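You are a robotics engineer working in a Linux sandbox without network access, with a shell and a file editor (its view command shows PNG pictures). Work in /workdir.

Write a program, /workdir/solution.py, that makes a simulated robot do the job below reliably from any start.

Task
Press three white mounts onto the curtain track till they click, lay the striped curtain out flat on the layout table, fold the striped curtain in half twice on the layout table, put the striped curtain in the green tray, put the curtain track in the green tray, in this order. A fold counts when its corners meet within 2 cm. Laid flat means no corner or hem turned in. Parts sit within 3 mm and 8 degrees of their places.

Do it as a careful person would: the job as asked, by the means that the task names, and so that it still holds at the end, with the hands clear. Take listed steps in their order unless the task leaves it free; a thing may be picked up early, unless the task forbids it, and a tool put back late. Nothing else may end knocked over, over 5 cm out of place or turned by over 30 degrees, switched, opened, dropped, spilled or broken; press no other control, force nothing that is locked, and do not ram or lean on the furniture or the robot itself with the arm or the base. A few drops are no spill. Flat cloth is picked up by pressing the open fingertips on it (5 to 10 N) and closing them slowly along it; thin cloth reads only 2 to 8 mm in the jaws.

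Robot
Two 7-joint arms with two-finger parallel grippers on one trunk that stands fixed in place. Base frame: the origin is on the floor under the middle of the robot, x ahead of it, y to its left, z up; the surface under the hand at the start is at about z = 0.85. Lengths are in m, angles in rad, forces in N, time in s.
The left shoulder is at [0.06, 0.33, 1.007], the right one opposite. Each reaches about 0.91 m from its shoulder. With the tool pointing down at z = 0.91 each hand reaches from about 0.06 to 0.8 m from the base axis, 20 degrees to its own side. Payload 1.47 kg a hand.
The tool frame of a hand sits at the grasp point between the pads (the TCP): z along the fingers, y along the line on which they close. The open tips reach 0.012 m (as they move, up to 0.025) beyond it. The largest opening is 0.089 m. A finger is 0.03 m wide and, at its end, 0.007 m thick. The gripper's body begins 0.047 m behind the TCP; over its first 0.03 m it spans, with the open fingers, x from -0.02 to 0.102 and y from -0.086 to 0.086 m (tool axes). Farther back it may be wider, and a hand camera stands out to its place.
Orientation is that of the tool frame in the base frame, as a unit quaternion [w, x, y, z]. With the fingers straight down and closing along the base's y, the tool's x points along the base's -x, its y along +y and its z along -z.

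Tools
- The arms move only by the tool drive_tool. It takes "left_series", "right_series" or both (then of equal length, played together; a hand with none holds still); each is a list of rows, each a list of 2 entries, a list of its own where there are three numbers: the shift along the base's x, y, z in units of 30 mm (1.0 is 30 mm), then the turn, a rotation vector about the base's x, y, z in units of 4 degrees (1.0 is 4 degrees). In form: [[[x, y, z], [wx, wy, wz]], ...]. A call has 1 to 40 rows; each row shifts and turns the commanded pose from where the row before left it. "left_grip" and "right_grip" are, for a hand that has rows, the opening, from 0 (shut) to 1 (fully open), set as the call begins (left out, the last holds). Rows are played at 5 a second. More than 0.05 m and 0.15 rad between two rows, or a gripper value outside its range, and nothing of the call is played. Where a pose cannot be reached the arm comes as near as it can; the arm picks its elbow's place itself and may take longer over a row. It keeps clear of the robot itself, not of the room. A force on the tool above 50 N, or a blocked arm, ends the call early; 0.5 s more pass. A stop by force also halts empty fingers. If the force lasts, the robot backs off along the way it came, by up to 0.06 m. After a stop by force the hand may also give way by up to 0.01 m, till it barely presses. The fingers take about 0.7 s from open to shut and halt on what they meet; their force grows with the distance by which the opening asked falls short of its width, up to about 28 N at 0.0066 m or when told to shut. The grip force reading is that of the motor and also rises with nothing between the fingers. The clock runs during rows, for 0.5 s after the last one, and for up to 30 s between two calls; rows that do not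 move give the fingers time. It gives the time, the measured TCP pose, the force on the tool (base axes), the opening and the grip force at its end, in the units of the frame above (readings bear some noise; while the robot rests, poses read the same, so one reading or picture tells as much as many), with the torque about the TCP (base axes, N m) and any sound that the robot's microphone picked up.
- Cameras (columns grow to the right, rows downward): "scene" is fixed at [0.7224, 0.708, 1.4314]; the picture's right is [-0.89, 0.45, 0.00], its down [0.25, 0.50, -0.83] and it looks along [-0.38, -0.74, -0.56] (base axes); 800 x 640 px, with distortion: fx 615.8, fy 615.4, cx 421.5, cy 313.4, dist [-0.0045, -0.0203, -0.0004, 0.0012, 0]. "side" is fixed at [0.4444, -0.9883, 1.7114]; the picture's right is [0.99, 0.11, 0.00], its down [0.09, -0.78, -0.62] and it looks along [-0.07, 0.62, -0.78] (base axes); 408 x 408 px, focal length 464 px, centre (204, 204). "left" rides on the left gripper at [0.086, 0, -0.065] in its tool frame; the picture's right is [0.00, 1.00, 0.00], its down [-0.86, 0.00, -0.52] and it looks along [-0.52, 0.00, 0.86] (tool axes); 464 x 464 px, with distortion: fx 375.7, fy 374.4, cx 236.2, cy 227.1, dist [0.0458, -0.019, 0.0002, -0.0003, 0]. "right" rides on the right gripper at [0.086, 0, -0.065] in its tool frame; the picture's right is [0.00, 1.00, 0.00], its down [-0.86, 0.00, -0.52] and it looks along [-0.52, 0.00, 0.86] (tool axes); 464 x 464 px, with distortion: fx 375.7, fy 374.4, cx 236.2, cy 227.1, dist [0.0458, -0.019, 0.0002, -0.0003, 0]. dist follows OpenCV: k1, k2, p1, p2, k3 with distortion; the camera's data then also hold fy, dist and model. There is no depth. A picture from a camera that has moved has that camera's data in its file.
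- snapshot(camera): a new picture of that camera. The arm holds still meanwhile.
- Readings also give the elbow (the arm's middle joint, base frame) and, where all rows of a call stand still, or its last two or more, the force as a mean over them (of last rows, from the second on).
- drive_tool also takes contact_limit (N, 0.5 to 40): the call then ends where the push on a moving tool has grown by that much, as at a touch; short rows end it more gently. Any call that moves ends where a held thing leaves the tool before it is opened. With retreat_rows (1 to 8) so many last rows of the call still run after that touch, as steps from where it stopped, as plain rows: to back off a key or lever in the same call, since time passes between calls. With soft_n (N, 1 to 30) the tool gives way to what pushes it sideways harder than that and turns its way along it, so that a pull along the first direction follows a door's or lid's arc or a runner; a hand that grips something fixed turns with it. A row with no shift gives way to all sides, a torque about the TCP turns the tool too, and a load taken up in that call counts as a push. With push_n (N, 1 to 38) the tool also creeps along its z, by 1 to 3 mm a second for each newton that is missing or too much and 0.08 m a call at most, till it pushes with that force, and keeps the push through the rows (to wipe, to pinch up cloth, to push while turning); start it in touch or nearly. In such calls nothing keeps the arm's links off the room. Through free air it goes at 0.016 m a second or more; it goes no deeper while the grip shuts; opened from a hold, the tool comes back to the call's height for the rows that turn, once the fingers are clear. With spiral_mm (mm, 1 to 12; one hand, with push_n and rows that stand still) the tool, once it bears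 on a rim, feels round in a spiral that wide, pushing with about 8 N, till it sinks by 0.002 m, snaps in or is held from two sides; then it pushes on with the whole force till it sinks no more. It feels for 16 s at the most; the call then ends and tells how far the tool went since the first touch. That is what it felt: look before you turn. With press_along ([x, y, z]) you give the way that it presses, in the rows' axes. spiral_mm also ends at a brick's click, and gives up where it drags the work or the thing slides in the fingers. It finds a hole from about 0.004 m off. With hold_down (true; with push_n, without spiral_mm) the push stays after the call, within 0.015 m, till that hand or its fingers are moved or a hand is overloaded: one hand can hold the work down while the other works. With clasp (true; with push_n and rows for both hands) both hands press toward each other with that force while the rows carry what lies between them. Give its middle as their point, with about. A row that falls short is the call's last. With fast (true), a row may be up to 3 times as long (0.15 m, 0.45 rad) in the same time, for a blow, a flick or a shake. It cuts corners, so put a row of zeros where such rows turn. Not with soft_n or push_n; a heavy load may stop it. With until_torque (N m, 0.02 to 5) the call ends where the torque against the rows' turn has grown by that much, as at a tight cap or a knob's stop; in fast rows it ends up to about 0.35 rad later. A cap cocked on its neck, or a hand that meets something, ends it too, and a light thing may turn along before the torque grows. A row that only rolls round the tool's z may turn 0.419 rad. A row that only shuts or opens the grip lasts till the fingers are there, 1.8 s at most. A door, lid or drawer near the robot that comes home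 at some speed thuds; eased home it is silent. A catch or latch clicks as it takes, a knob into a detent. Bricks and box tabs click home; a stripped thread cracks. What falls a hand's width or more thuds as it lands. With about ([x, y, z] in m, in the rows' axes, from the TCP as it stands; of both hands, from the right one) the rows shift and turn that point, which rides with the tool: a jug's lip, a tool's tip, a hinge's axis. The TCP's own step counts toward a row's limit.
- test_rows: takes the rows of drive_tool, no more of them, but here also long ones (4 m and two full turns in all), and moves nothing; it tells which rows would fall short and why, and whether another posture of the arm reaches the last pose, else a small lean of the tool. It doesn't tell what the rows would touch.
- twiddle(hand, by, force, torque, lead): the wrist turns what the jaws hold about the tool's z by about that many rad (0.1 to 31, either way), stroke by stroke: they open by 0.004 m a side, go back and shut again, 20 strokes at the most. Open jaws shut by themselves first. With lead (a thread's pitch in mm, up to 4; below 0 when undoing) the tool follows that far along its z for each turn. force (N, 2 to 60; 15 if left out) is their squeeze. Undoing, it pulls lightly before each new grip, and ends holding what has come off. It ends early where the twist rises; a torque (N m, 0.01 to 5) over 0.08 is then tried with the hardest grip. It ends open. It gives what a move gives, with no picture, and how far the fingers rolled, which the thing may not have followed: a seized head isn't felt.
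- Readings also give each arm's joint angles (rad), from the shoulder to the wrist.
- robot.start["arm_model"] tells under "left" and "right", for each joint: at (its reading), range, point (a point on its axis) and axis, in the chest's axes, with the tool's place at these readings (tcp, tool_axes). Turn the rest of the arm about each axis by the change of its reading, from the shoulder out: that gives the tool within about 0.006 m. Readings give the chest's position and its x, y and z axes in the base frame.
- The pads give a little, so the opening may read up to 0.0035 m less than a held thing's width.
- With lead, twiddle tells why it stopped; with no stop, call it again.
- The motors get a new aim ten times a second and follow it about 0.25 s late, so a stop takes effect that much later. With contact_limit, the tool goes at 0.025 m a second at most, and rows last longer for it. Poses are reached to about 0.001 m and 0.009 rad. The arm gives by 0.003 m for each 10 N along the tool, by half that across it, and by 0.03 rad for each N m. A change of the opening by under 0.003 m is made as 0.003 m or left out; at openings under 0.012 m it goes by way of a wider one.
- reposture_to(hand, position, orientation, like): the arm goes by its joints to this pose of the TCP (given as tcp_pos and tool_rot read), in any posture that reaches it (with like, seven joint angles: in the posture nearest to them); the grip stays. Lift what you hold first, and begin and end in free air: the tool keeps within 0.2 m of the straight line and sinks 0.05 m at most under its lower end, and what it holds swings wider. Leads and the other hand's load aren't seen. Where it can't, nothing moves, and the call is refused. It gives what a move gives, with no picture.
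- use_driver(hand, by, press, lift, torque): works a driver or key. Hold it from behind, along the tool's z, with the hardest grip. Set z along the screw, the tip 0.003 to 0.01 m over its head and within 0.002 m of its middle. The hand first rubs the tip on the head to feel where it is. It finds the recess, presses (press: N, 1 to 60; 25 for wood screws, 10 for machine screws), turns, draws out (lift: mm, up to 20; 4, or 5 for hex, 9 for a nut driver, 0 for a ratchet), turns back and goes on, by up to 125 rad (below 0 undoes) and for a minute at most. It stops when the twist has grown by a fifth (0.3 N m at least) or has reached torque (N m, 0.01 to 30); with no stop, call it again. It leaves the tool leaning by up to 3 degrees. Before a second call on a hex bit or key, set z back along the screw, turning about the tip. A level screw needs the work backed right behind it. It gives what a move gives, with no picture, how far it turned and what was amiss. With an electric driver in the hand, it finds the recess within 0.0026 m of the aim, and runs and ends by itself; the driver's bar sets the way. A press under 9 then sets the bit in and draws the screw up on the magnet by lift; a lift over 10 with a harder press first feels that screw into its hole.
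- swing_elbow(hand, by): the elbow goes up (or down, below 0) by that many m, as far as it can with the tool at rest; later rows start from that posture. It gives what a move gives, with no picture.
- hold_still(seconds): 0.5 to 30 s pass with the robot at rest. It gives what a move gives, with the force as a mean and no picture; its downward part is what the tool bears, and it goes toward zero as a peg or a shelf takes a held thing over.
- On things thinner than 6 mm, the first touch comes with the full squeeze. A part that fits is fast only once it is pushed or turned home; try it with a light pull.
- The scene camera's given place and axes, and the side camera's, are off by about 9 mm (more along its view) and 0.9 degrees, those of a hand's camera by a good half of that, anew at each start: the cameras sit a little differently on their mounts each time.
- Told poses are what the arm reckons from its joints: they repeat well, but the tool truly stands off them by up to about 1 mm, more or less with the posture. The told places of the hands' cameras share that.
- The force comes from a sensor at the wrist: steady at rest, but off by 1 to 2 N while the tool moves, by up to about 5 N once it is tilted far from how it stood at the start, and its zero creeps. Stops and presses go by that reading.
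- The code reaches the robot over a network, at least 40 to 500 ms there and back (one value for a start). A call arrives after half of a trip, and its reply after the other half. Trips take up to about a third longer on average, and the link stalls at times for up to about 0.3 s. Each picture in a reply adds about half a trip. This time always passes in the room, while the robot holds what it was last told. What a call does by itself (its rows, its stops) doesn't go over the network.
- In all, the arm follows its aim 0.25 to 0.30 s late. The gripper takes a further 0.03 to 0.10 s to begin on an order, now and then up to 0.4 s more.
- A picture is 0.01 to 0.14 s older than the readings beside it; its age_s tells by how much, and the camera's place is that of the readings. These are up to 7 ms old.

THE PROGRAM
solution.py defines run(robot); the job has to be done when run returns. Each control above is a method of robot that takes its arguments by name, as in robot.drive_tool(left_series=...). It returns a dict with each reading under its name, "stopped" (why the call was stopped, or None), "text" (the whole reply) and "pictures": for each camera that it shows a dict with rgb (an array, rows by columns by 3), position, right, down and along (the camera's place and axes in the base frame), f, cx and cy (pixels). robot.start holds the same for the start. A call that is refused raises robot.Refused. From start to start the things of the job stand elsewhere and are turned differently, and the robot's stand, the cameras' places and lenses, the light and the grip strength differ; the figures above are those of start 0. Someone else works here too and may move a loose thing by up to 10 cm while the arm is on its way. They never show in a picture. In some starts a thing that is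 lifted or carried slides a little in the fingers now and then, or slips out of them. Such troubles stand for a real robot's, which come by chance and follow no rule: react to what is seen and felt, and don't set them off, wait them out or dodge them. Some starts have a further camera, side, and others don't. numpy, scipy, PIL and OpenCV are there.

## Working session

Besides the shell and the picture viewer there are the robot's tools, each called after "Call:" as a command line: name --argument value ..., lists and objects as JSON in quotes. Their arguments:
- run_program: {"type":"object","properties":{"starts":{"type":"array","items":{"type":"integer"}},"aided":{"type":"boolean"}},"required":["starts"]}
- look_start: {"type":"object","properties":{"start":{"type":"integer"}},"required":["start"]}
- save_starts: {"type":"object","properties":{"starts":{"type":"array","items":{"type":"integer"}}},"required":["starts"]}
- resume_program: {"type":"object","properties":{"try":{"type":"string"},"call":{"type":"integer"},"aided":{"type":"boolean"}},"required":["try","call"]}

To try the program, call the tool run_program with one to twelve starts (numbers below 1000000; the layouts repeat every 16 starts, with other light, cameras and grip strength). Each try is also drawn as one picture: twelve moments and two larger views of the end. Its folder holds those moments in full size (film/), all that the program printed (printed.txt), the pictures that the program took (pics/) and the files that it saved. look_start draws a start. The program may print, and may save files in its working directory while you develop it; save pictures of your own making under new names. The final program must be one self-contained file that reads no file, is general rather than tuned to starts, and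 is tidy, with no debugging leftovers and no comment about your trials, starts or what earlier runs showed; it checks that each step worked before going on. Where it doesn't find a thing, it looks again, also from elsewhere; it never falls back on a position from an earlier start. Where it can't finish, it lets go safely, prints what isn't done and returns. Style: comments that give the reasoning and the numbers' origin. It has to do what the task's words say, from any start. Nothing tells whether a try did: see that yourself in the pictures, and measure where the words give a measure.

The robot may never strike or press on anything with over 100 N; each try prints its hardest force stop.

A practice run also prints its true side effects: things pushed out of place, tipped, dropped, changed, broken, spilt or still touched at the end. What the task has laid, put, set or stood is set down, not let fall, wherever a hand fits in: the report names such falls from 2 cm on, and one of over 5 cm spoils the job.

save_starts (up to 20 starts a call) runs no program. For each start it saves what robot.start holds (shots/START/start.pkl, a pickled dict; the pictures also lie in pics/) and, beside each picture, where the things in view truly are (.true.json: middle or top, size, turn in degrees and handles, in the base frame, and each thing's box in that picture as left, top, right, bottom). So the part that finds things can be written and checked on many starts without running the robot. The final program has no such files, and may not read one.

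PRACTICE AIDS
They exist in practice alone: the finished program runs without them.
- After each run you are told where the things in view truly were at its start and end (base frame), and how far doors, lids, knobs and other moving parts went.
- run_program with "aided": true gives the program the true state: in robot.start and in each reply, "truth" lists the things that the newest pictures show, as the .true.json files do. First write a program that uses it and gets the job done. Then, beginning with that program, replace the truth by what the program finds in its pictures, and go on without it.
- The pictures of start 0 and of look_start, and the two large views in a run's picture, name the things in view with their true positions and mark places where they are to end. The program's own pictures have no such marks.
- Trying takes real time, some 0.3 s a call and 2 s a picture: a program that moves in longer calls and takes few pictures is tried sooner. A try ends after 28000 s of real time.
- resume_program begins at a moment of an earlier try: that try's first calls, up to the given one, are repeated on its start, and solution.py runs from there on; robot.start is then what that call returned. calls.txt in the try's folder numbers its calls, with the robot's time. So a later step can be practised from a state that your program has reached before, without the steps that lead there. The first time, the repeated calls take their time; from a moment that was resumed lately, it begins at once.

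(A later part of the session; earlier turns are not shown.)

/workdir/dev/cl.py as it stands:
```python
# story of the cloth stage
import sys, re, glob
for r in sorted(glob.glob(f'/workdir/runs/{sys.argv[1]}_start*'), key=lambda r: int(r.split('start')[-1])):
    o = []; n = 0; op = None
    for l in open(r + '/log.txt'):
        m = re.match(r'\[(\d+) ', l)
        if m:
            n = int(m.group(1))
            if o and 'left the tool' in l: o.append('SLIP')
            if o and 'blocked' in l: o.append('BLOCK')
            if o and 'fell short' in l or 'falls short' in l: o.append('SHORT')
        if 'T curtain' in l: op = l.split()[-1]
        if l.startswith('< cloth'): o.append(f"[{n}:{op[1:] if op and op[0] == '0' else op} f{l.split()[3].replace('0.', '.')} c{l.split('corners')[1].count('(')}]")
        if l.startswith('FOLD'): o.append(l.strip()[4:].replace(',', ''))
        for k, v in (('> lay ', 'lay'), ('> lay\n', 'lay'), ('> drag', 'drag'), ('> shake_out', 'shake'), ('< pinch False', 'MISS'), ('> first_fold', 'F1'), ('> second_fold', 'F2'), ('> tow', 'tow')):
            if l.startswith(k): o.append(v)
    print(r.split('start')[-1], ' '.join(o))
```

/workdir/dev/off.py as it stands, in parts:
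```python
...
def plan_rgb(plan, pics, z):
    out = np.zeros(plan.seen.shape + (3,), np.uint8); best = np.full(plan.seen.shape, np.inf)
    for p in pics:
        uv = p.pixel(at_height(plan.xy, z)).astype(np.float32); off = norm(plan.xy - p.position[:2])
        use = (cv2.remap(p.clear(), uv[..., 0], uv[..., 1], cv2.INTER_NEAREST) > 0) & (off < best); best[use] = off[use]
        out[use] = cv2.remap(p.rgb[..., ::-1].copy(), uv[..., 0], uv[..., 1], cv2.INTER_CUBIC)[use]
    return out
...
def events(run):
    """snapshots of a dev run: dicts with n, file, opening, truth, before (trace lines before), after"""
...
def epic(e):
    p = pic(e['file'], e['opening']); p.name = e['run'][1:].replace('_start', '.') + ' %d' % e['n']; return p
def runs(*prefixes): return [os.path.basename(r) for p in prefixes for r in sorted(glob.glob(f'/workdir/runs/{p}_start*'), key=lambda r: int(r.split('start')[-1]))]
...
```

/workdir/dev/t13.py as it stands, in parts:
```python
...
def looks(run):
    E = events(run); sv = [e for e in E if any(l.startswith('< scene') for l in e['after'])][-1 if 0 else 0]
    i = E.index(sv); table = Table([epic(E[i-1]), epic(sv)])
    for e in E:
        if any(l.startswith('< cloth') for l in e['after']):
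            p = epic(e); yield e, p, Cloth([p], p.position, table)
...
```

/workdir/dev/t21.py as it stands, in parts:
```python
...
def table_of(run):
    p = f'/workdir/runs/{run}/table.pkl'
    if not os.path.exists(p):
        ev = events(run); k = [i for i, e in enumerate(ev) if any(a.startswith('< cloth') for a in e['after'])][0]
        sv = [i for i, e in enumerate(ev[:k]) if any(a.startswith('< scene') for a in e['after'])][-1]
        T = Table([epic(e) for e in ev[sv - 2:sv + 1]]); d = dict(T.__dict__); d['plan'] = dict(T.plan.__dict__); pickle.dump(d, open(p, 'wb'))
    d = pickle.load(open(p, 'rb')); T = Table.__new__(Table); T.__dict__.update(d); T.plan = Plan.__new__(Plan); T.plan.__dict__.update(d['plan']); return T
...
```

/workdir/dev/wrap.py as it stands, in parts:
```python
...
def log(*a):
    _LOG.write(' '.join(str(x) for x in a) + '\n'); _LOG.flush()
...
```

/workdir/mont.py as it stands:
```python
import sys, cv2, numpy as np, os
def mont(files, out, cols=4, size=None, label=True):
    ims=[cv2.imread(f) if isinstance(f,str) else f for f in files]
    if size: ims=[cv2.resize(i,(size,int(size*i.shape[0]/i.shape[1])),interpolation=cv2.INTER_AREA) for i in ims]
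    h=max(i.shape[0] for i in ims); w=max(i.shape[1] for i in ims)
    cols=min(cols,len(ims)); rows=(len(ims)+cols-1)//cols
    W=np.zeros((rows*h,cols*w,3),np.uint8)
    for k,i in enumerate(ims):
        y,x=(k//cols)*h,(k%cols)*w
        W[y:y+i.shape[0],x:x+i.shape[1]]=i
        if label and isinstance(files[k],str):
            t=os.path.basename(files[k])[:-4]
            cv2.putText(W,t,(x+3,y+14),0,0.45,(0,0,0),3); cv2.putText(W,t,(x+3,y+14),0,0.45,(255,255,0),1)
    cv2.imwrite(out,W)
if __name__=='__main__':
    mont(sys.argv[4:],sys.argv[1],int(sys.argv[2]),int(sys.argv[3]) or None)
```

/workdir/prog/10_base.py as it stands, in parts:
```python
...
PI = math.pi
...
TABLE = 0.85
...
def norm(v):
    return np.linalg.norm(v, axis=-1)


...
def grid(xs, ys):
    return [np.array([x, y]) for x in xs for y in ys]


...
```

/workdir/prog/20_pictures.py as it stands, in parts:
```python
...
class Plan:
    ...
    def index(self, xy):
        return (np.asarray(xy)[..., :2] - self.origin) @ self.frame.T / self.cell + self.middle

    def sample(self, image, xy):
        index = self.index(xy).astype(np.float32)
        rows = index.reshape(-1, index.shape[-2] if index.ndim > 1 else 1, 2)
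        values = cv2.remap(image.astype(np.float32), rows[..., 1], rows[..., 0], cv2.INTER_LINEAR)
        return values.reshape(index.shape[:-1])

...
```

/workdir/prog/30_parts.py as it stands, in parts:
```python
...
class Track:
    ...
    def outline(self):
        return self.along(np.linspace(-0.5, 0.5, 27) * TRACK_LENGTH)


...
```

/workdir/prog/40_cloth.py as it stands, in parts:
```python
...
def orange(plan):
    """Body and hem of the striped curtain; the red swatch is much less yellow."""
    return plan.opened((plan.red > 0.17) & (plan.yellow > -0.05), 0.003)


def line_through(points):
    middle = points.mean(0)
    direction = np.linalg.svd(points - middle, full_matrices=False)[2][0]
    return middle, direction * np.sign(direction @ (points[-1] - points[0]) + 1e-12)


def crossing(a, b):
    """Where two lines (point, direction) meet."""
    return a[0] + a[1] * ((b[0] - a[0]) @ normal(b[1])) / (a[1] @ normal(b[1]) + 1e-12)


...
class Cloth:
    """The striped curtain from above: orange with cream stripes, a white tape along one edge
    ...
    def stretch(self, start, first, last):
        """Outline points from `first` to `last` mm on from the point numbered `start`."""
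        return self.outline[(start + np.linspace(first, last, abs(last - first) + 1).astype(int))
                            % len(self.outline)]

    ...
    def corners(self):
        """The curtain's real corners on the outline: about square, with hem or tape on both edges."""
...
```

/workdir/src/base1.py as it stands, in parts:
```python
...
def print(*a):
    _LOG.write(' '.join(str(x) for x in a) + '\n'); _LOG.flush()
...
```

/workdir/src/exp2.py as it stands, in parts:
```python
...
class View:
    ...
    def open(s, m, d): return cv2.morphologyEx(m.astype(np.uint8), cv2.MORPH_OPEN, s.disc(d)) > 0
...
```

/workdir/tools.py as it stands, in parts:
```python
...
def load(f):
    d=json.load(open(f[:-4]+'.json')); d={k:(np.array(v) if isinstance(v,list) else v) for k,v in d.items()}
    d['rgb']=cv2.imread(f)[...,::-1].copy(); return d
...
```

```bash
cd /workdir/dev; python3 t21.py 58.5:135 58.13:136 58.15:169 58.11:139 2>&1 | tail -3; python3 cl.py 058 | head -60
```

```text
3 [336:.25 f.224 c0] drag [349:.47 f.164 c1] lay [363:.96 f.014 c3] lay [381:.98 f.007 c4] [381:.98 f.007 c4] F1 [401:.48 f.141 c1]  1 [42 33] F2 [422:.25 f.227 c1]  2 [38 74 41 59 37 64] tow [440:.25 f.224 c0]
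5 [122:.28 f.188 c1] drag [135:.52 f.140 c1] lay [149:.77 f.086 c2] lay [167:.97 f.023 c3] lay [185:.98 f.020 c4] lay [203:.97 f.017 c3] shake MISS [213:.97 f.017 c3] lay [231:.98 f.021 c3] lay [247:1.0 f.022 c2] lay [261:.91 f.025 c2] lay [275:.74 f.054 c1] shake [287:.32 f1.164 c0] shake MISS [297:.32 f.155 c0] shake [309:.26 f.225 c0] shake [321:.18 f.270 c1] shake [333:.17 f.255 c0] shake
7 [152:.29 f.203 c0] drag [165:.49 f.159 c2] lay [179:.97 f.013 c3] [179:.97 f.013 c3] F1 [199:.5 f.124 c2]  1 [12 11] F2 [220:.28 f.201 c0]  2 [8 23 20 20 14 23] shake [234:.31 f.212 c1] shake [246:.19 f.213 c1] shake MISS [258:.19 f.214 c0] shake [270:.36 f.166 c0] lay [284:.75 f.070 c3] lay [298:.83 f.047 c2] lay [316:.98 f.008 c4] [316:.98 f.008 c4] F1 [336:.5 f.121 c2]  1 [11 7] F2 [357:.28 f.204 c1]  2 [15 24 21 26 21 4] tow [375:.27 f.204 c1]
11 [126:.29 f.207 c1] drag [139:.41 f.157 c3] lay MISS [149:.45 f.141 c2] shake [161:.28 f.257 c0] shake MISS [171:.28 f.242 c1] shake MISS [181:.28 f.239 c1] shake [193:.35 f.259 c0] shake [205:.32 f.167 c0] shake [217:.3 f.183 c0] shake [229:.29 f.206 c0] shake [241:.29 f.234 c0] shake [253:.22 f.214 c0] shake [265:.2 f.209 c0] shake [277:.19 f.223 c0] shake MISS [287:.19 f.220 c0] shake [299:.12 f.306 c0] shake
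12 [131:.29 f.206 c1] drag [144:.46 f.148 c4] lay MISS [154:.51 f.132 c1] shake [166:.27 f.236 c0] shake MISS [176:.28 f.176 c0] shake MISS [186:.28 f.254 c0] shake [198:.32 f.280 c2] lay [212:.76 f.072 c2] lay [230:.98 f.011 c4] [230:.98 f.011 c4] F1 [250:.51 f.123 c2]  1 [49 21] F2 [271:.26 f.207 c1]  2 [17 28 19] tow [289:.25 f.205 c1]
13 [123:.25 f.259 c0] drag [136:.53 f.166 c1] lay [150:.86 f.049 c2] lay [168:.98 f.013 c4] [168:.98 f.013 c4] F1 [188:.5 f.121 c2]  1 [16 33] F2 [210:.27 f.203 c1]  2 [15 16 17 45 48 34] tow [228:.25 f.206 c1]
14 [175:.29 f.204 c0] drag [188:.48 f.160 c2] lay [202:.97 f.010 c4] [202:.97 f.010 c4] F1 [222:.5 f.125 c1]  1 [15 13] F2 [243:.27 f.203 c1]  2 [14 34 31 29 15 27] tow [264:.28 f.223 c0]
15 [156:.29 f.206 c1] drag [169:.49 f.160 c1] lay [183:.83 f.071 c2] lay [201:.96 f.012 c4] [201:.96 f.012 c4] F1 [221:.5 f.121 c1]  1 [8 41] F2 [242:.28 f.204 c1]  2 [11 15 22 49 59 39] shake [256:.36 f.210 c0] shake [268:.3 f.287 c0] shake [280:.25 f.203 c1] shake MISS [290:.25 f.209 c1] shake [302:.38 f.160 c1] shake [314:.32 f.161 c0] shake [326:.34 f.179 c1] shake [338:.3 f.196 c0] shake [350:.33 f.214 c0] shake [362:.32 f.289 c0] shake [374:.15 f.334 c0] shake [386:.18 f.280 c0] shake [398:.2 f.223 c0] shake
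16 [213:.25 f.232 c0] drag [224:.46 f.159 c2] lay [238:.93 f.044 c2] lay [253:.89 f.030 c2] lay [271:.97 f.018 c2] lay [290:.97 f.035 c2] shake [302:.66 f.127 c1] shake MISS [312:.66 f.135 c1] shake MISS [322:.67 f.164 c1] shake MISS [332:.66 f.132 c1] shake MISS [342:.66 f.171 c1] shake MISS [352:.66 f.129 c1] shake MISS [362:.67 f.169 c1] shake MISS [372:.67 f.126 c1] shake MISS [382:.67 f.164 c1] shake MISS [392:.67 f.165 c1] shake MISS
17 [190:.27 f.231 c0] drag [203:.57 f.119 c2] lay [217:.82 f.061 c2] lay [235:.96 f.025 c3] lay [253:.94 f.018 c3] lay [269:.92 f.024 c1] shake MISS [279:.93 f.026 c1] lay [293:.96 f.018 c2] lay [307:.91 f.030 c2] shake [319:.33 f.166 c1] shake MISS [329:.32 f.168 c0] shake [341:.21 f.241 c0] shake [353:.21 f.239 c0] shake [365:.39 f.192 c0] shake
22 [243:.29 f.206 c1] [269:.28 f.208 c0] [295:.23 f.204 c0] [341:.22 f.225 c0] [367:.2 f.241 c0]
25 [172:.23 f.207 c0] drag [185:.5 f.140 c2] lay [199:.91 f.032 c2] lay [215:.91 f.029 c2] lay [229:.92 f.028 c2] lay [243:.91 f.029 c2] shake [255:.62 f.081 c0] shake [267:.52 f.119 c0] shake [279:.29 f.235 c0] shake [291:.23 f.217 c0] shake [303:.23 f.215 c0] shake [315:.23 f.207 c0] shake [327:.18 f.223 c0] shake [339:.21 f.247 c0] shake [351:.21 f.336 c1] shake [363:.3 f.268 c1] shake
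```

View /workdir/view/m.png

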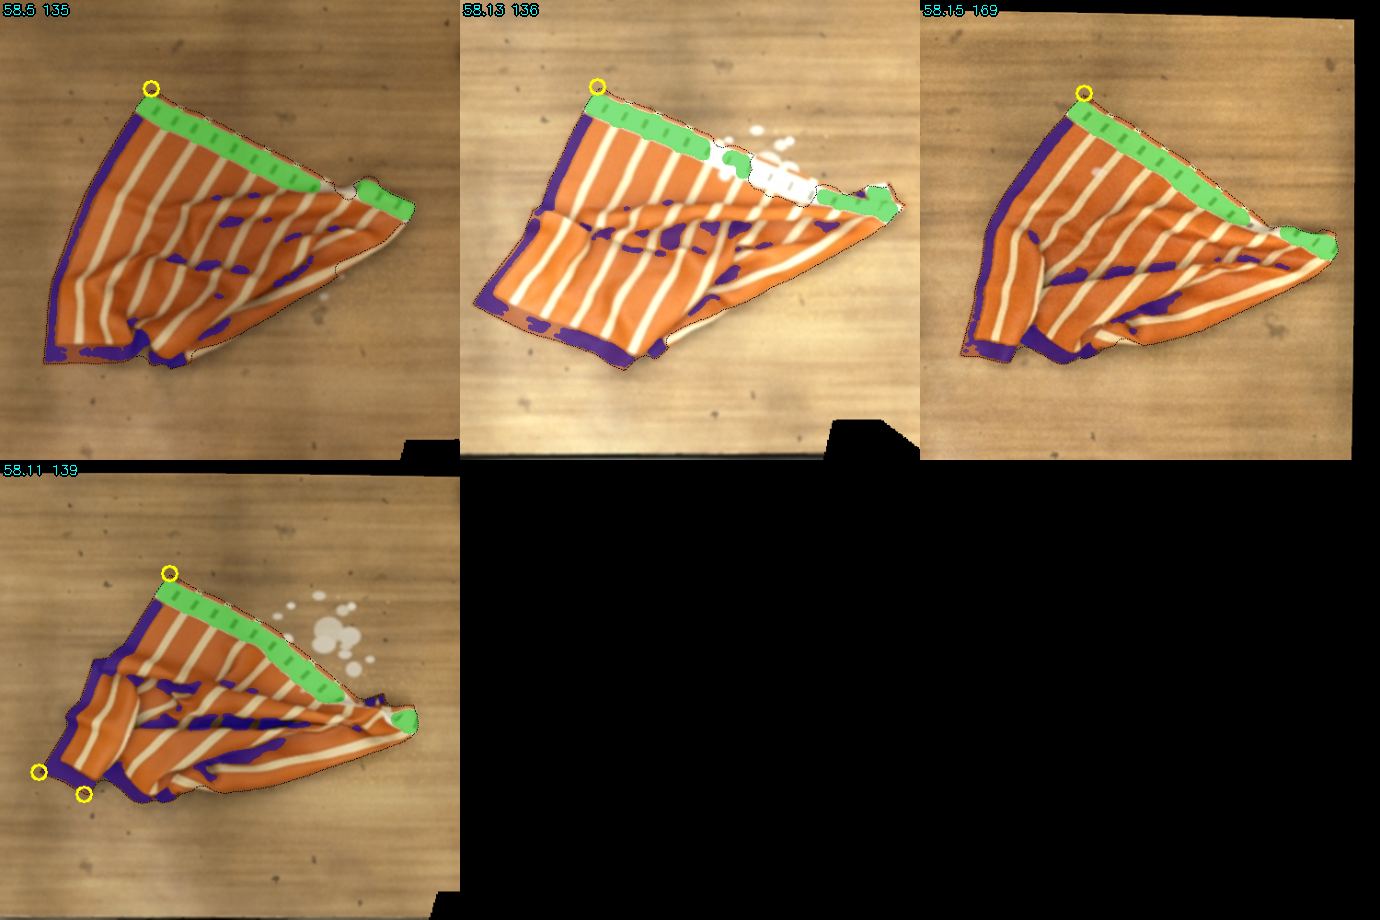

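```bash
cd /workdir/dev; ls ../runs | sed 's/_start.*//' | sort | uniq -c | awk '{printf "%s:%s ", $2, $1}'; cat > t22.py <<'EOF'
from t21 import *
# collect Cloth-look events with truth
D = []
for run in runs(*['%03d' % k for k in range(7, 59)]):
    try: ev = events(run)
    except Exception as x: continue
    if not any(any(a.startswith('< scene') for a in e['after']) for e in ev): continue
    if not any(any(a.startswith('< cloth') for a in e['after']) for e in ev): continue
    for e in ev:
        if e['curtain'] is not None and any(a.startswith('< cloth') for a in e['after']): D.append(e)
print(len(D), sorted({e['run'] for e in D}))
pickle.dump(D, open('/workdir/view/looks.pkl', 'wb'))
EOF
python3 t22.py
```

```text
002:1 003:2 004:9 005:12 006:1 007:12 008:1 009:3 010:1 011:1 012:1 013:1 014:1 015:1 016:1 017:1 018:1 019:1 020:1 021:1 022:1 023:1 024:1 025:1 026:1 027:1 028:1 029:1 030:1 031:1 032:1 033:1 034:1 035:1 036:1 037:1 038:1 039:1 040:1 041:1 042:1 043:1 044:1 045:1 046:1 047:1 048:1 049:1 050:1 051:1 052:1 053:1 054:1 055:1 056:1 057:1 058:12 168 ['007_start10', '007_start6', '058_start11', '058_start12', '058_start13', '058_start14', '058_start15', '058_start16', '058_start17', '058_start22', '058_start25', '058_start3', '058_start5', '058_start7']
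```

```bash
cd /workdir/dev; cat > t23.py <<'EOF'
from t21 import *
D = pickle.load(open('/workdir/view/looks.pkl', 'rb')); F = []
for e in D:
    p = epic(e); c = Cloth([p], e['curtain'][:, :2].mean(0), table_of(e['run']))
    if not c.found: continue
    plan = c.plan; col = orange(plan)
    red, blue = np.exp(plan.red + 0.17), np.exp(-plan.yellow - 0.27)
    hue = (1 - blue) / np.maximum(red - blue, 1e-3); h0 = np.percentile(hue[col & c.body], 55); l0 = np.percentile(plan.light[col & c.body], 55)
    ahead, behind = (np.roll(c.outline, n, 0) - c.outline for n in (-30, 30))
    angle = np.arctan2(ahead[:, 0] * behind[:, 1] - ahead[:, 1] * behind[:, 0], (ahead * behind).sum(1)) % (2 * PI)
    sharpest = np.min([np.roll(angle, n) for n in range(-20, 21)], 0)
    for i in np.flatnonzero((angle == sharpest) & (angle < 2.1) & (angle > 1.0)):
        lines = [line_through(c.stretch(i, 5 * way, 36 * way)) for way in (1, -1)]
        xy, edges = crossing(*lines), [line[1] for line in lines]
        if norm(xy - c.outline[i]) > 0.012 or abs(edges[0] @ edges[1]) > 0.45: continue
        d = norm(e['curtain'][:, :2] - xy)
        u = np.arange(-0.01, 0.0701, 0.001); g = xy + u[:, None, None] * edges[0] + u[None, :, None] * edges[1]
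        F.append(dict(name=p.name, k=d.argmin(), d=d.min(), xy=xy, edges=edges, hue=plan.sample(hue, g) - h0, light=plan.sample(plan.light, g) - l0, col=plan.sample(col, g), tape=plan.sample(c.tape, g), pale=plan.sample(plan.pale, g),
                      rgb=np.stack([plan.sample(ch, g) for ch in plan_rgb(plan, [p], TABLE + 0.002).transpose(2, 0, 1)], -1).astype(np.uint8), old=any(norm(k.xy - xy) < 0.002 for k in c.corners())))
pickle.dump(F, open('/workdir/view/cands.pkl', 'wb')); print(len(F), sum(f['d'] < 0.008 for f in F))
EOF
time python3 t23.py; cat > t24.py <<'EOF'
from off import *
F = pickle.load(open('/workdir/view/cands.pkl', 'rb'))
sel = [f for f in F if (f['d'] < 0.009) != f['old']]
print(len(sel))
ims = []
for f in sel[:60]:
    im = cv2.resize(f['rgb'], (140, 140), interpolation=cv2.INTER_CUBIC); cv2.putText(im, '%s %d %d' % (f['name'][3:], f['k'], f['d'] * 1000), (0, 10), 0, 0.4, (0, 0, 0) if f['d'] < 0.009 else (255, 0, 0)); ims.append(im)
mont(ims, '/workdir/view/m.png', 10)
EOF
python3 t24.py
```

```text
551 199
73
real	1m25.967s
user	1m25.295s
sys	0m6.234s
```

View /workdir/view/m.png

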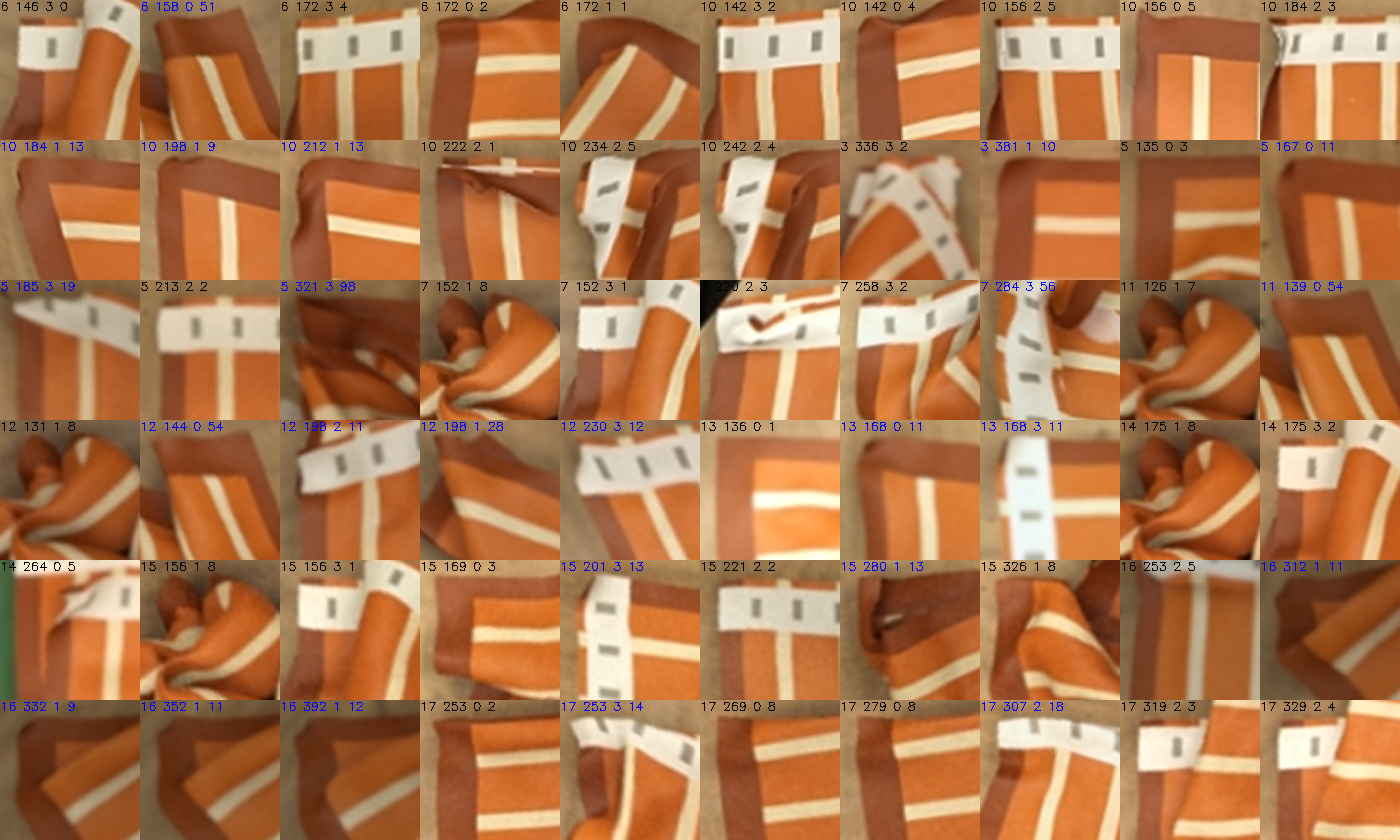

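```bash
cd /workdir/dev; cat > t24.py <<'EOF'
from off import *
F = pickle.load(open('/workdir/view/cands.pkl', 'rb'))
def feats(f):
    out = []
    for k in (0, 1):
        T = (lambda a: a) if k == 0 else (lambda a: a.T)     # first index along edge k, second inward
        hue, light, col, tape = (T(f[n]) for n in ('hue', 'light', 'col', 'tape'))
        s = hue / 0.09 + light / 0.35
        inner = (slice(38, 70), slice(35, 55)); band = (slice(38, 58), slice(14, 21))
        c = col[inner] > 0.9
        if c.sum() < 30: out.append((0, 0, 0, tape[20:58, 23].mean())); continue
        out.append((np.median(hue[band]) - np.median(hue[inner][c]), np.median(light[band]) - np.median(light[inner][c]), (col[band] > 0.5).mean(), tape[20:58, 23].mean()))
    return np.array(out)
import matplotlib; matplotlib.use('Agg'); import matplotlib.pyplot as plt
fig, ax = plt.subplots(1, 1, figsize=(10, 8))
for f in F:
    a = feats(f)
    t = a[:, 3] > 0.7
    if t.all(): continue
    a = a[~t]
    w = a[np.argmax(a[:, 0] / 0.09 + a[:, 1] / 0.35)]
    if a[:, 2].min() < 0.7: continue
    ax.plot(w[0], w[1], 'go' if f['d'] < 0.009 else 'y.' if f['d'] < 0.02 else 'rx')
ax.grid(); plt.savefig('/workdir/view/m.png')
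EOF
python3 t24.py
```

```text
Traceback (most recent call last):
  File "/workdir/dev/t24.py", line 14, in <module>
    import matplotlib; matplotlib.use('Agg'); import matplotlib.pyplot as plt
    ^^^^^^^^^^^^^^^^^
ModuleNotFoundError: No module named 'matplotlib'
```

View /workdir/view/m.png

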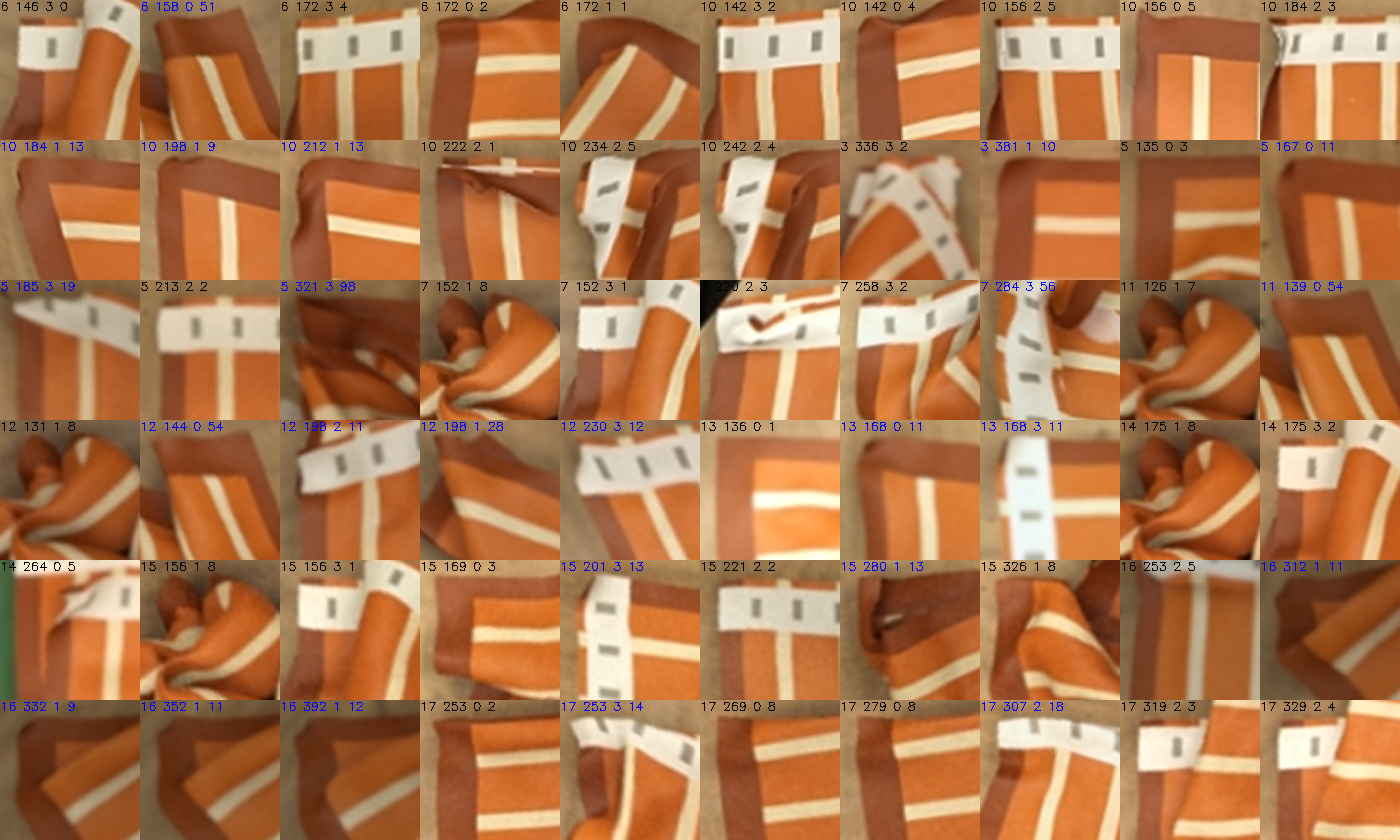

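```bash
cd /workdir/dev; cat > t24.py <<'EOF'
from off import *
F = pickle.load(open('/workdir/view/cands.pkl', 'rb'))
def feats(f):
    out = []
    for k in (0, 1):
        T = (lambda a: a) if k == 0 else (lambda a: a.T)     # first index along edge k, second inward
        hue, light, col, tape = (T(f[n]) for n in ('hue', 'light', 'col', 'tape'))
        inner = (slice(38, 70), slice(35, 55)); band = (slice(38, 58), slice(14, 21))
        c = col[inner] > 0.9
        if c.sum() < 30: out.append((0, 0, 0, tape[20:58, 23].mean())); continue
        out.append((np.median(hue[band]) - np.median(hue[inner][c]), np.median(light[band]) - np.median(light[inner][c]), (col[band] > 0.5).mean(), tape[20:58, 23].mean()))
    return np.array(out)
im = np.full((600, 800, 3), 255, np.uint8); P = lambda x, y: (int(500 + x * 2500), int(200 - y * 400))
for x in np.arange(-0.2, 0.11, 0.05): cv2.line(im, P(x, -1), P(x, 0.5), (200, 200, 200)); cv2.putText(im, '%.2f' % x, P(x, -0.95), 0, 0.4, (0, 0, 0))
for y in np.arange(-1, 0.5, 0.25): cv2.line(im, P(-0.2, y), P(0.12, y), (200, 200, 200)); cv2.putText(im, '%.2f' % y, P(-0.2, y), 0, 0.4, (0, 0, 0))
for f in F:
    a = feats(f)
    t = a[:, 3] > 0.7
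    if t.all(): continue
    a = a[~t]
    w = a[np.argmax(a[:, 0] / 0.09 + a[:, 1] / 0.35)]
    if a[:, 2].min() < 0.7: continue
    cv2.circle(im, P(w[0], w[1]), 3, (0, 160, 0) if f['d'] < 0.009 else (0, 200, 230) if f['d'] < 0.02 else (0, 0, 255), -1 if not t.any() else 1)
cv2.imwrite('/workdir/view/m.png', im)
EOF
python3 t24.py
```

```text
(no output)
```

View /workdir/view/m.png

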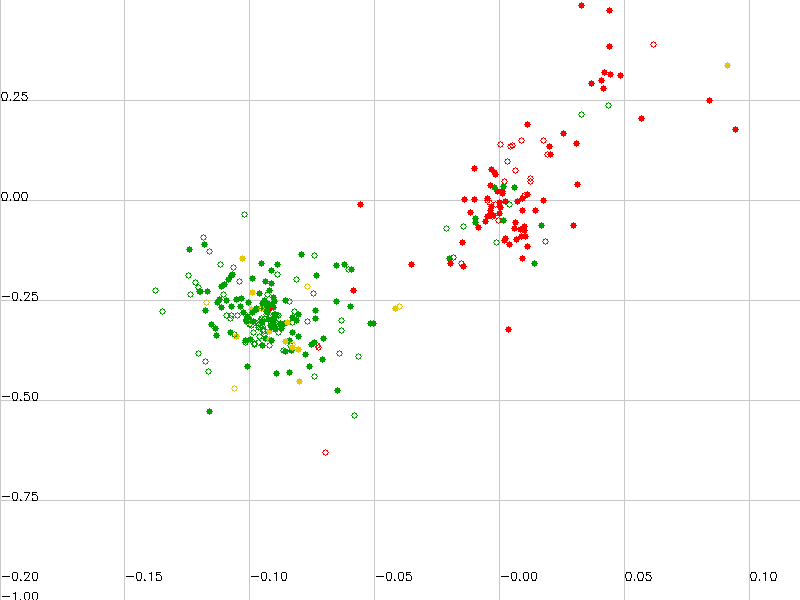

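```bash
cd /workdir/dev; python3 - <<'EOF'
import re, glob, ast, numpy as np
for f in sorted(glob.glob('/workdir/runs/058_*/log.txt')) + ['/workdir/runs/007_start10/log.txt']:
    last = None; out = []
    for l in open(f):
        if l.startswith('   T curtain'): last = l
        m = re.match(r'\[(\d+)', l)
        if m: n = m.group(1)
        if l.startswith('< cloth') and 'flaw' in l:
            fl = float(l.split()[3])
            if fl < 0.13:
                c = np.array(ast.literal_eval(last[last.index('[['):last.index(']]') + 2]))[:, :2]
                s = [int(1000 * np.linalg.norm(c[i] - c[(i + 1) % 4])) for i in range(4)]
                if min(s) > 200: out.append(f'{n}: f{fl:.3f} {last.split("top")[1].split()[0]} {last.split()[-1][0]} {s}')
    print(f.split('/')[-2], *out, sep=' | ')
EOF
```

```text
058_start11
058_start12 | 212: f0.072 0.875 0 [286, 315, 320, 249] | 230: f0.011 0.861 0 [410, 330, 386, 325] | 230: f0.011 0.861 0 [410, 330, 386, 325]
058_start13 | 150: f0.049 0.875 0 [357, 283, 350, 323] | 168: f0.013 0.866 0 [398, 323, 402, 313] | 168: f0.013 0.866 0 [398, 323, 402, 313]
058_start14 | 202: f0.010 0.862 0 [408, 326, 400, 322] | 202: f0.010 0.862 0 [408, 326, 400, 322]
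058_start15 | 183: f0.071 0.873 0 [357, 297, 278, 316] | 201: f0.012 0.868 0 [401, 319, 400, 313] | 201: f0.012 0.868 0 [401, 319, 400, 313]
058_start16 | 238: f0.044 0.869 0 [351, 322, 391, 315] | 253: f0.030 0.872 0 [396, 291, 380, 287] | 271: f0.018 0.863 0 [383, 319, 381, 285] | 290: f0.035 0.868 0 [387, 321, 386, 287]
058_start17 | 217: f0.061 0.875 0 [343, 291, 308, 316] | 235: f0.025 0.868 0 [398, 317, 395, 294] | 253: f0.018 0.873 0 [394, 323, 395, 287] | 269: f0.024 0.871 0 [377, 318, 366, 303] | 279: f0.026 0.871 0 [375, 322, 368, 303] | 293: f0.018 0.865 0 [388, 316, 389, 303] | 307: f0.030 0.884 0 [392, 279, 391, 263]
058_start22
058_start25 | 199: f0.032 0.861 0 [349, 325, 355, 321] | 215: f0.029 0.863 0 [352, 327, 353, 319] | 229: f0.028 0.86 0 [355, 327, 354, 322] | 243: f0.029 0.859 0 [352, 327, 353, 321]
058_start3 | 363: f0.014 0.866 0 [404, 329, 402, 319] | 381: f0.007 0.866 0 [405, 319, 409, 332] | 381: f0.007 0.866 0 [405, 319, 409, 332]
058_start5 | 149: f0.086 0.874 0 [309, 312, 269, 314] | 167: f0.023 0.862 0 [393, 326, 387, 296] | 185: f0.020 0.861 0 [401, 325, 391, 293] | 203: f0.017 0.868 0 [401, 326, 377, 298] | 213: f0.017 0.868 0 [403, 328, 377, 298] | 231: f0.021 0.862 0 [396, 318, 379, 295] | 247: f0.022 0.863 1 [400, 316, 379, 294] | 261: f0.025 0.868 0 [391, 284, 378, 291] | 275: f0.054 0.885 0 [334, 216, 349, 249]
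058_start7 | 179: f0.013 0.862 0 [405, 326, 398, 321] | 179: f0.013 0.862 0 [405, 326, 398, 321] | 298: f0.047 0.88 0 [401, 235, 388, 278] | 316: f0.008 0.861 0 [397, 321, 406, 326] | 316: f0.008 0.861 0 [397, 321, 406, 326]
007_start10 | 212: f0.014 0.863 0 [388, 319, 409, 323] | 212: f0.014 0.863 0 [388, 319, 409, 323]
```

```bash
cd /workdir/dev; python3 - <<'EOF'
import re, glob, ast, numpy as np
for f in sorted(glob.glob('/workdir/runs/058_*/log.txt')) + ['/workdir/runs/007_start10/log.txt']:
    last = None; out = []
    for l in open(f):
        if l.startswith('   T curtain'): last = l
        m = re.match(r'\[(\d+)', l)
        if m: n = m.group(1)
        if l.startswith('< cloth') and 'flaw' in l:
            fl = float(l.split()[3])
            if fl < 0.05:
                out.append(f'{n}: f{fl:.3f} {last.split()[-1]}')
    print(f.split('/')[-2], *out, sep=' | ')
EOF
python3 -c "
import json; d=json.load(open('/workdir/shots/0/pics/000_scene.true.json')); d = d if isinstance(d, list) else d.get('things', d)
for t in d:
    if 'curtain' in t['name'] and 'track' not in t['name']: print(t)"; cat cv.py; cat ls.py | head -40
```

```text
058_start11
058_start12 | 230: f0.011 0.98 | 230: f0.011 0.98
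058_start13 | 150: f0.049 0.86 | 168: f0.013 0.98 | 168: f0.013 0.98
058_start14 | 202: f0.010 0.97 | 202: f0.010 0.97
058_start15 | 201: f0.012 0.96 | 201: f0.012 0.96
058_start16 | 238: f0.044 0.93 | 253: f0.030 0.89 | 271: f0.018 0.97 | 290: f0.035 0.97
058_start17 | 235: f0.025 0.96 | 253: f0.018 0.94 | 269: f0.024 0.92 | 279: f0.026 0.93 | 293: f0.018 0.96 | 307: f0.030 0.91
058_start22
058_start25 | 199: f0.032 0.91 | 215: f0.029 0.91 | 229: f0.028 0.92 | 243: f0.029 0.91
058_start3 | 363: f0.014 0.96 | 381: f0.007 0.98 | 381: f0.007 0.98
058_start5 | 167: f0.023 0.97 | 185: f0.020 0.98 | 203: f0.017 0.97 | 213: f0.017 0.97 | 231: f0.021 0.98 | 247: f0.022 1.0 | 261: f0.025 0.91
058_start7 | 179: f0.013 0.97 | 179: f0.013 0.97 | 298: f0.047 0.83 | 316: f0.008 0.98 | 316: f0.008 0.98
007_start10 | 212: f0.014 0.97 | 212: f0.014 0.97
{'name': 'striped curtain', 'centre': [0.343, 0.159, 0.866], 'corners': [[0.291, 0.258, 0.859], [0.237, 0.146, 0.857], [0.43, 0.03, 0.862], [0.456, 0.247, 0.851]], 'top_z': 0.907, 'own_corners': [[0.33, 0.263, 0.851], [0.237, 0.146, 0.857], [0.45, 0.076, 0.851], [0.456, 0.247, 0.851]], 'lies_open': 0.25, 'box': [392, 334, 565, 464]}
# cv.py size run:n,n ... : top views of the curtain with true corners
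from off import *
ims = []; half = float(sys.argv[1]); W = int(os.environ.get('W', 280))
for spec in sys.argv[2:]:
    run, ns = spec.split(':'); a, b = run.split('.'); run = f'{int(a):03d}_start{b}'; ev = {e['n']: e for e in events(run)}
    for n in ns.split(','):
        e = ev[min(k for k in ev if k >= int(n))]; p = epic(e)
        pl = Plan([p], TABLE + 0.002, 0.003, p.position[:2], 0.4); c = pl.xy[largest(pl.closed(orange(pl), 0.03))]; c = (c.min(0) + c.max(0)) / 2
        pl = Plan([p], TABLE + 0.003, 2 * half / W, c, half); im = plan_rgb(pl, [p], TABLE + 0.003)
        if e['curtain'] is not None:
            for q, col in zip(e['curtain'], [(255, 0, 0), (0, 255, 0), (255, 0, 255), (255, 255, 0)]): cv2.circle(im, px(pl, q[:2]), 2, col, -1)
        ims.append(tag(flip(im), p.name))
mont(ims, '/workdir/view/m.png', 1400 // W)
# compact log: ls.py run [from_call to_call] ; flags: -a all calls, -c curtain truth only
import sys, re
args = [a for a in sys.argv[1:] if not a.startswith('-')]; fl = ''.join(a for a in sys.argv[1:] if a.startswith('-'))
lo, hi = (int(args[1]), int(args[2])) if len(args) > 2 else (0, 9999)
n = 0; last = {}
def short(l):
    l = re.sub(r'array\(|np\.float64\(|Pose\(p=|Track\(centre=|\)|lean=|angle=|\'', '', l)
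    l = re.sub(r'(\d\.\d{4})\d+', r'\1', l); l = re.sub(r'\[-?0\.,? +-?0\.\]', '', l)
    l = re.sub(r'stopped in row \d+ \((\w)\w+ hand: ', r'STOP \1 ', l); l = l.replace('the force on the tool changed by as much as was asked; the c', 'touch').replace('the force on the tool changed by as much as was asked; the', 'touch')
    l = re.sub(r' real \d+', '', l); l = re.sub(r'(left|right)_grip', 'g', l); l = re.sub(r' +', ' ', l).replace(' 0.', ' .').replace('[0.', '[.').replace('-0.', '-.').replace('w0.', 'w.').replace(', ', ' ')
    return l
for l in open(f'/workdir/runs/{args[0]}/log.txt'):
    l = l.rstrip()
    m = re.match(r'\[(\d+) ', l)
    if m: n = int(m.group(1))
    if l.startswith('   J') and 'j' not in fl: continue
    if l.startswith('   T'):
        key = 'c' if 'T curtain' in l else 'm'
        v = [float(x) for x in re.findall(r'-?\d+\.\d+', re.sub(r'y-?[\d.]+', '', l))] + [int(t) / 5000 for t in re.findall(r' t(\d+);', l)]
        if key in last and len(last[key]) == len(v) and max([abs(a - b) for a, b in zip(v, last[key])] + [0]) < 0.0025: continue
        if 'a' not in fl and not pending: continue
        last[key] = v
        if lo <= n <= hi and not ('c' in fl and key == 'm') and not ('m' in fl and key == 'c'): print('  ', short(re.sub(r' y-?[\d.]+ t0;', ';', l).replace('mount ', '')))
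        continue
    if m:
        pending = 'snaps' in l or 'stopped' in l or 'heard' in l
        if 'a' not in fl and not ('heard' in l or ('stopped' in l and 'changed by as much' not in l)): continue
        l = re.sub(r'\| [lr] \[[^\]]*, 1\.\d+\] F\[[^\]]*\] w[\d.]+ gf[0-4]\.\d', '', l)
    if l.startswith(('> survey', '> find', '> look', '< take True', '< pinch True', 'PRESSVAR', '< seat True', '> inspect', '< inspect')): continue
    if lo <= n <= hi: print(f'{n}' if not m else '', short(l)[:330])
```

```bash
cd /workdir/dev; cat t20.py; python3 t20.py 58.12:241,242 58.3:391,392 58.7:189,190; for r in 12 3; do grep -A1 "> find_corner" ../runs/058_start$r/log.txt | grep "<" | head -8; done
```

```text
from off import *
ims = []
for spec in sys.argv[1:]:
    run, ns = spec.split(':'); a, b = run.split('.'); run = f'{int(a):03d}_start{b}'; ev = {e['n']: e for e in events(run)}
    for n in ns.split(','):
        e = ev[min(k for k in ev if k >= int(n))]; p = epic(e)
        ims.append(tag(cv2.resize(p.rgb[..., ::-1].copy(), (700, 700), interpolation=cv2.INTER_CUBIC), p.name))
mont(ims, '/workdir/view/m.png', 2)
< find_corner [0.2375 0.0727]
< find_corner [ 0.4591 -0.1776]
< find_corner [0.3957 0.1874]
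< find_corner [0.2244 0.0716]
< find_corner [0.3195 0.0991]
< find_corner [ 0.4756 -0.1978]
< find_corner [0.4448 0.1848]
< find_corner [0.2845 0.0693]
```

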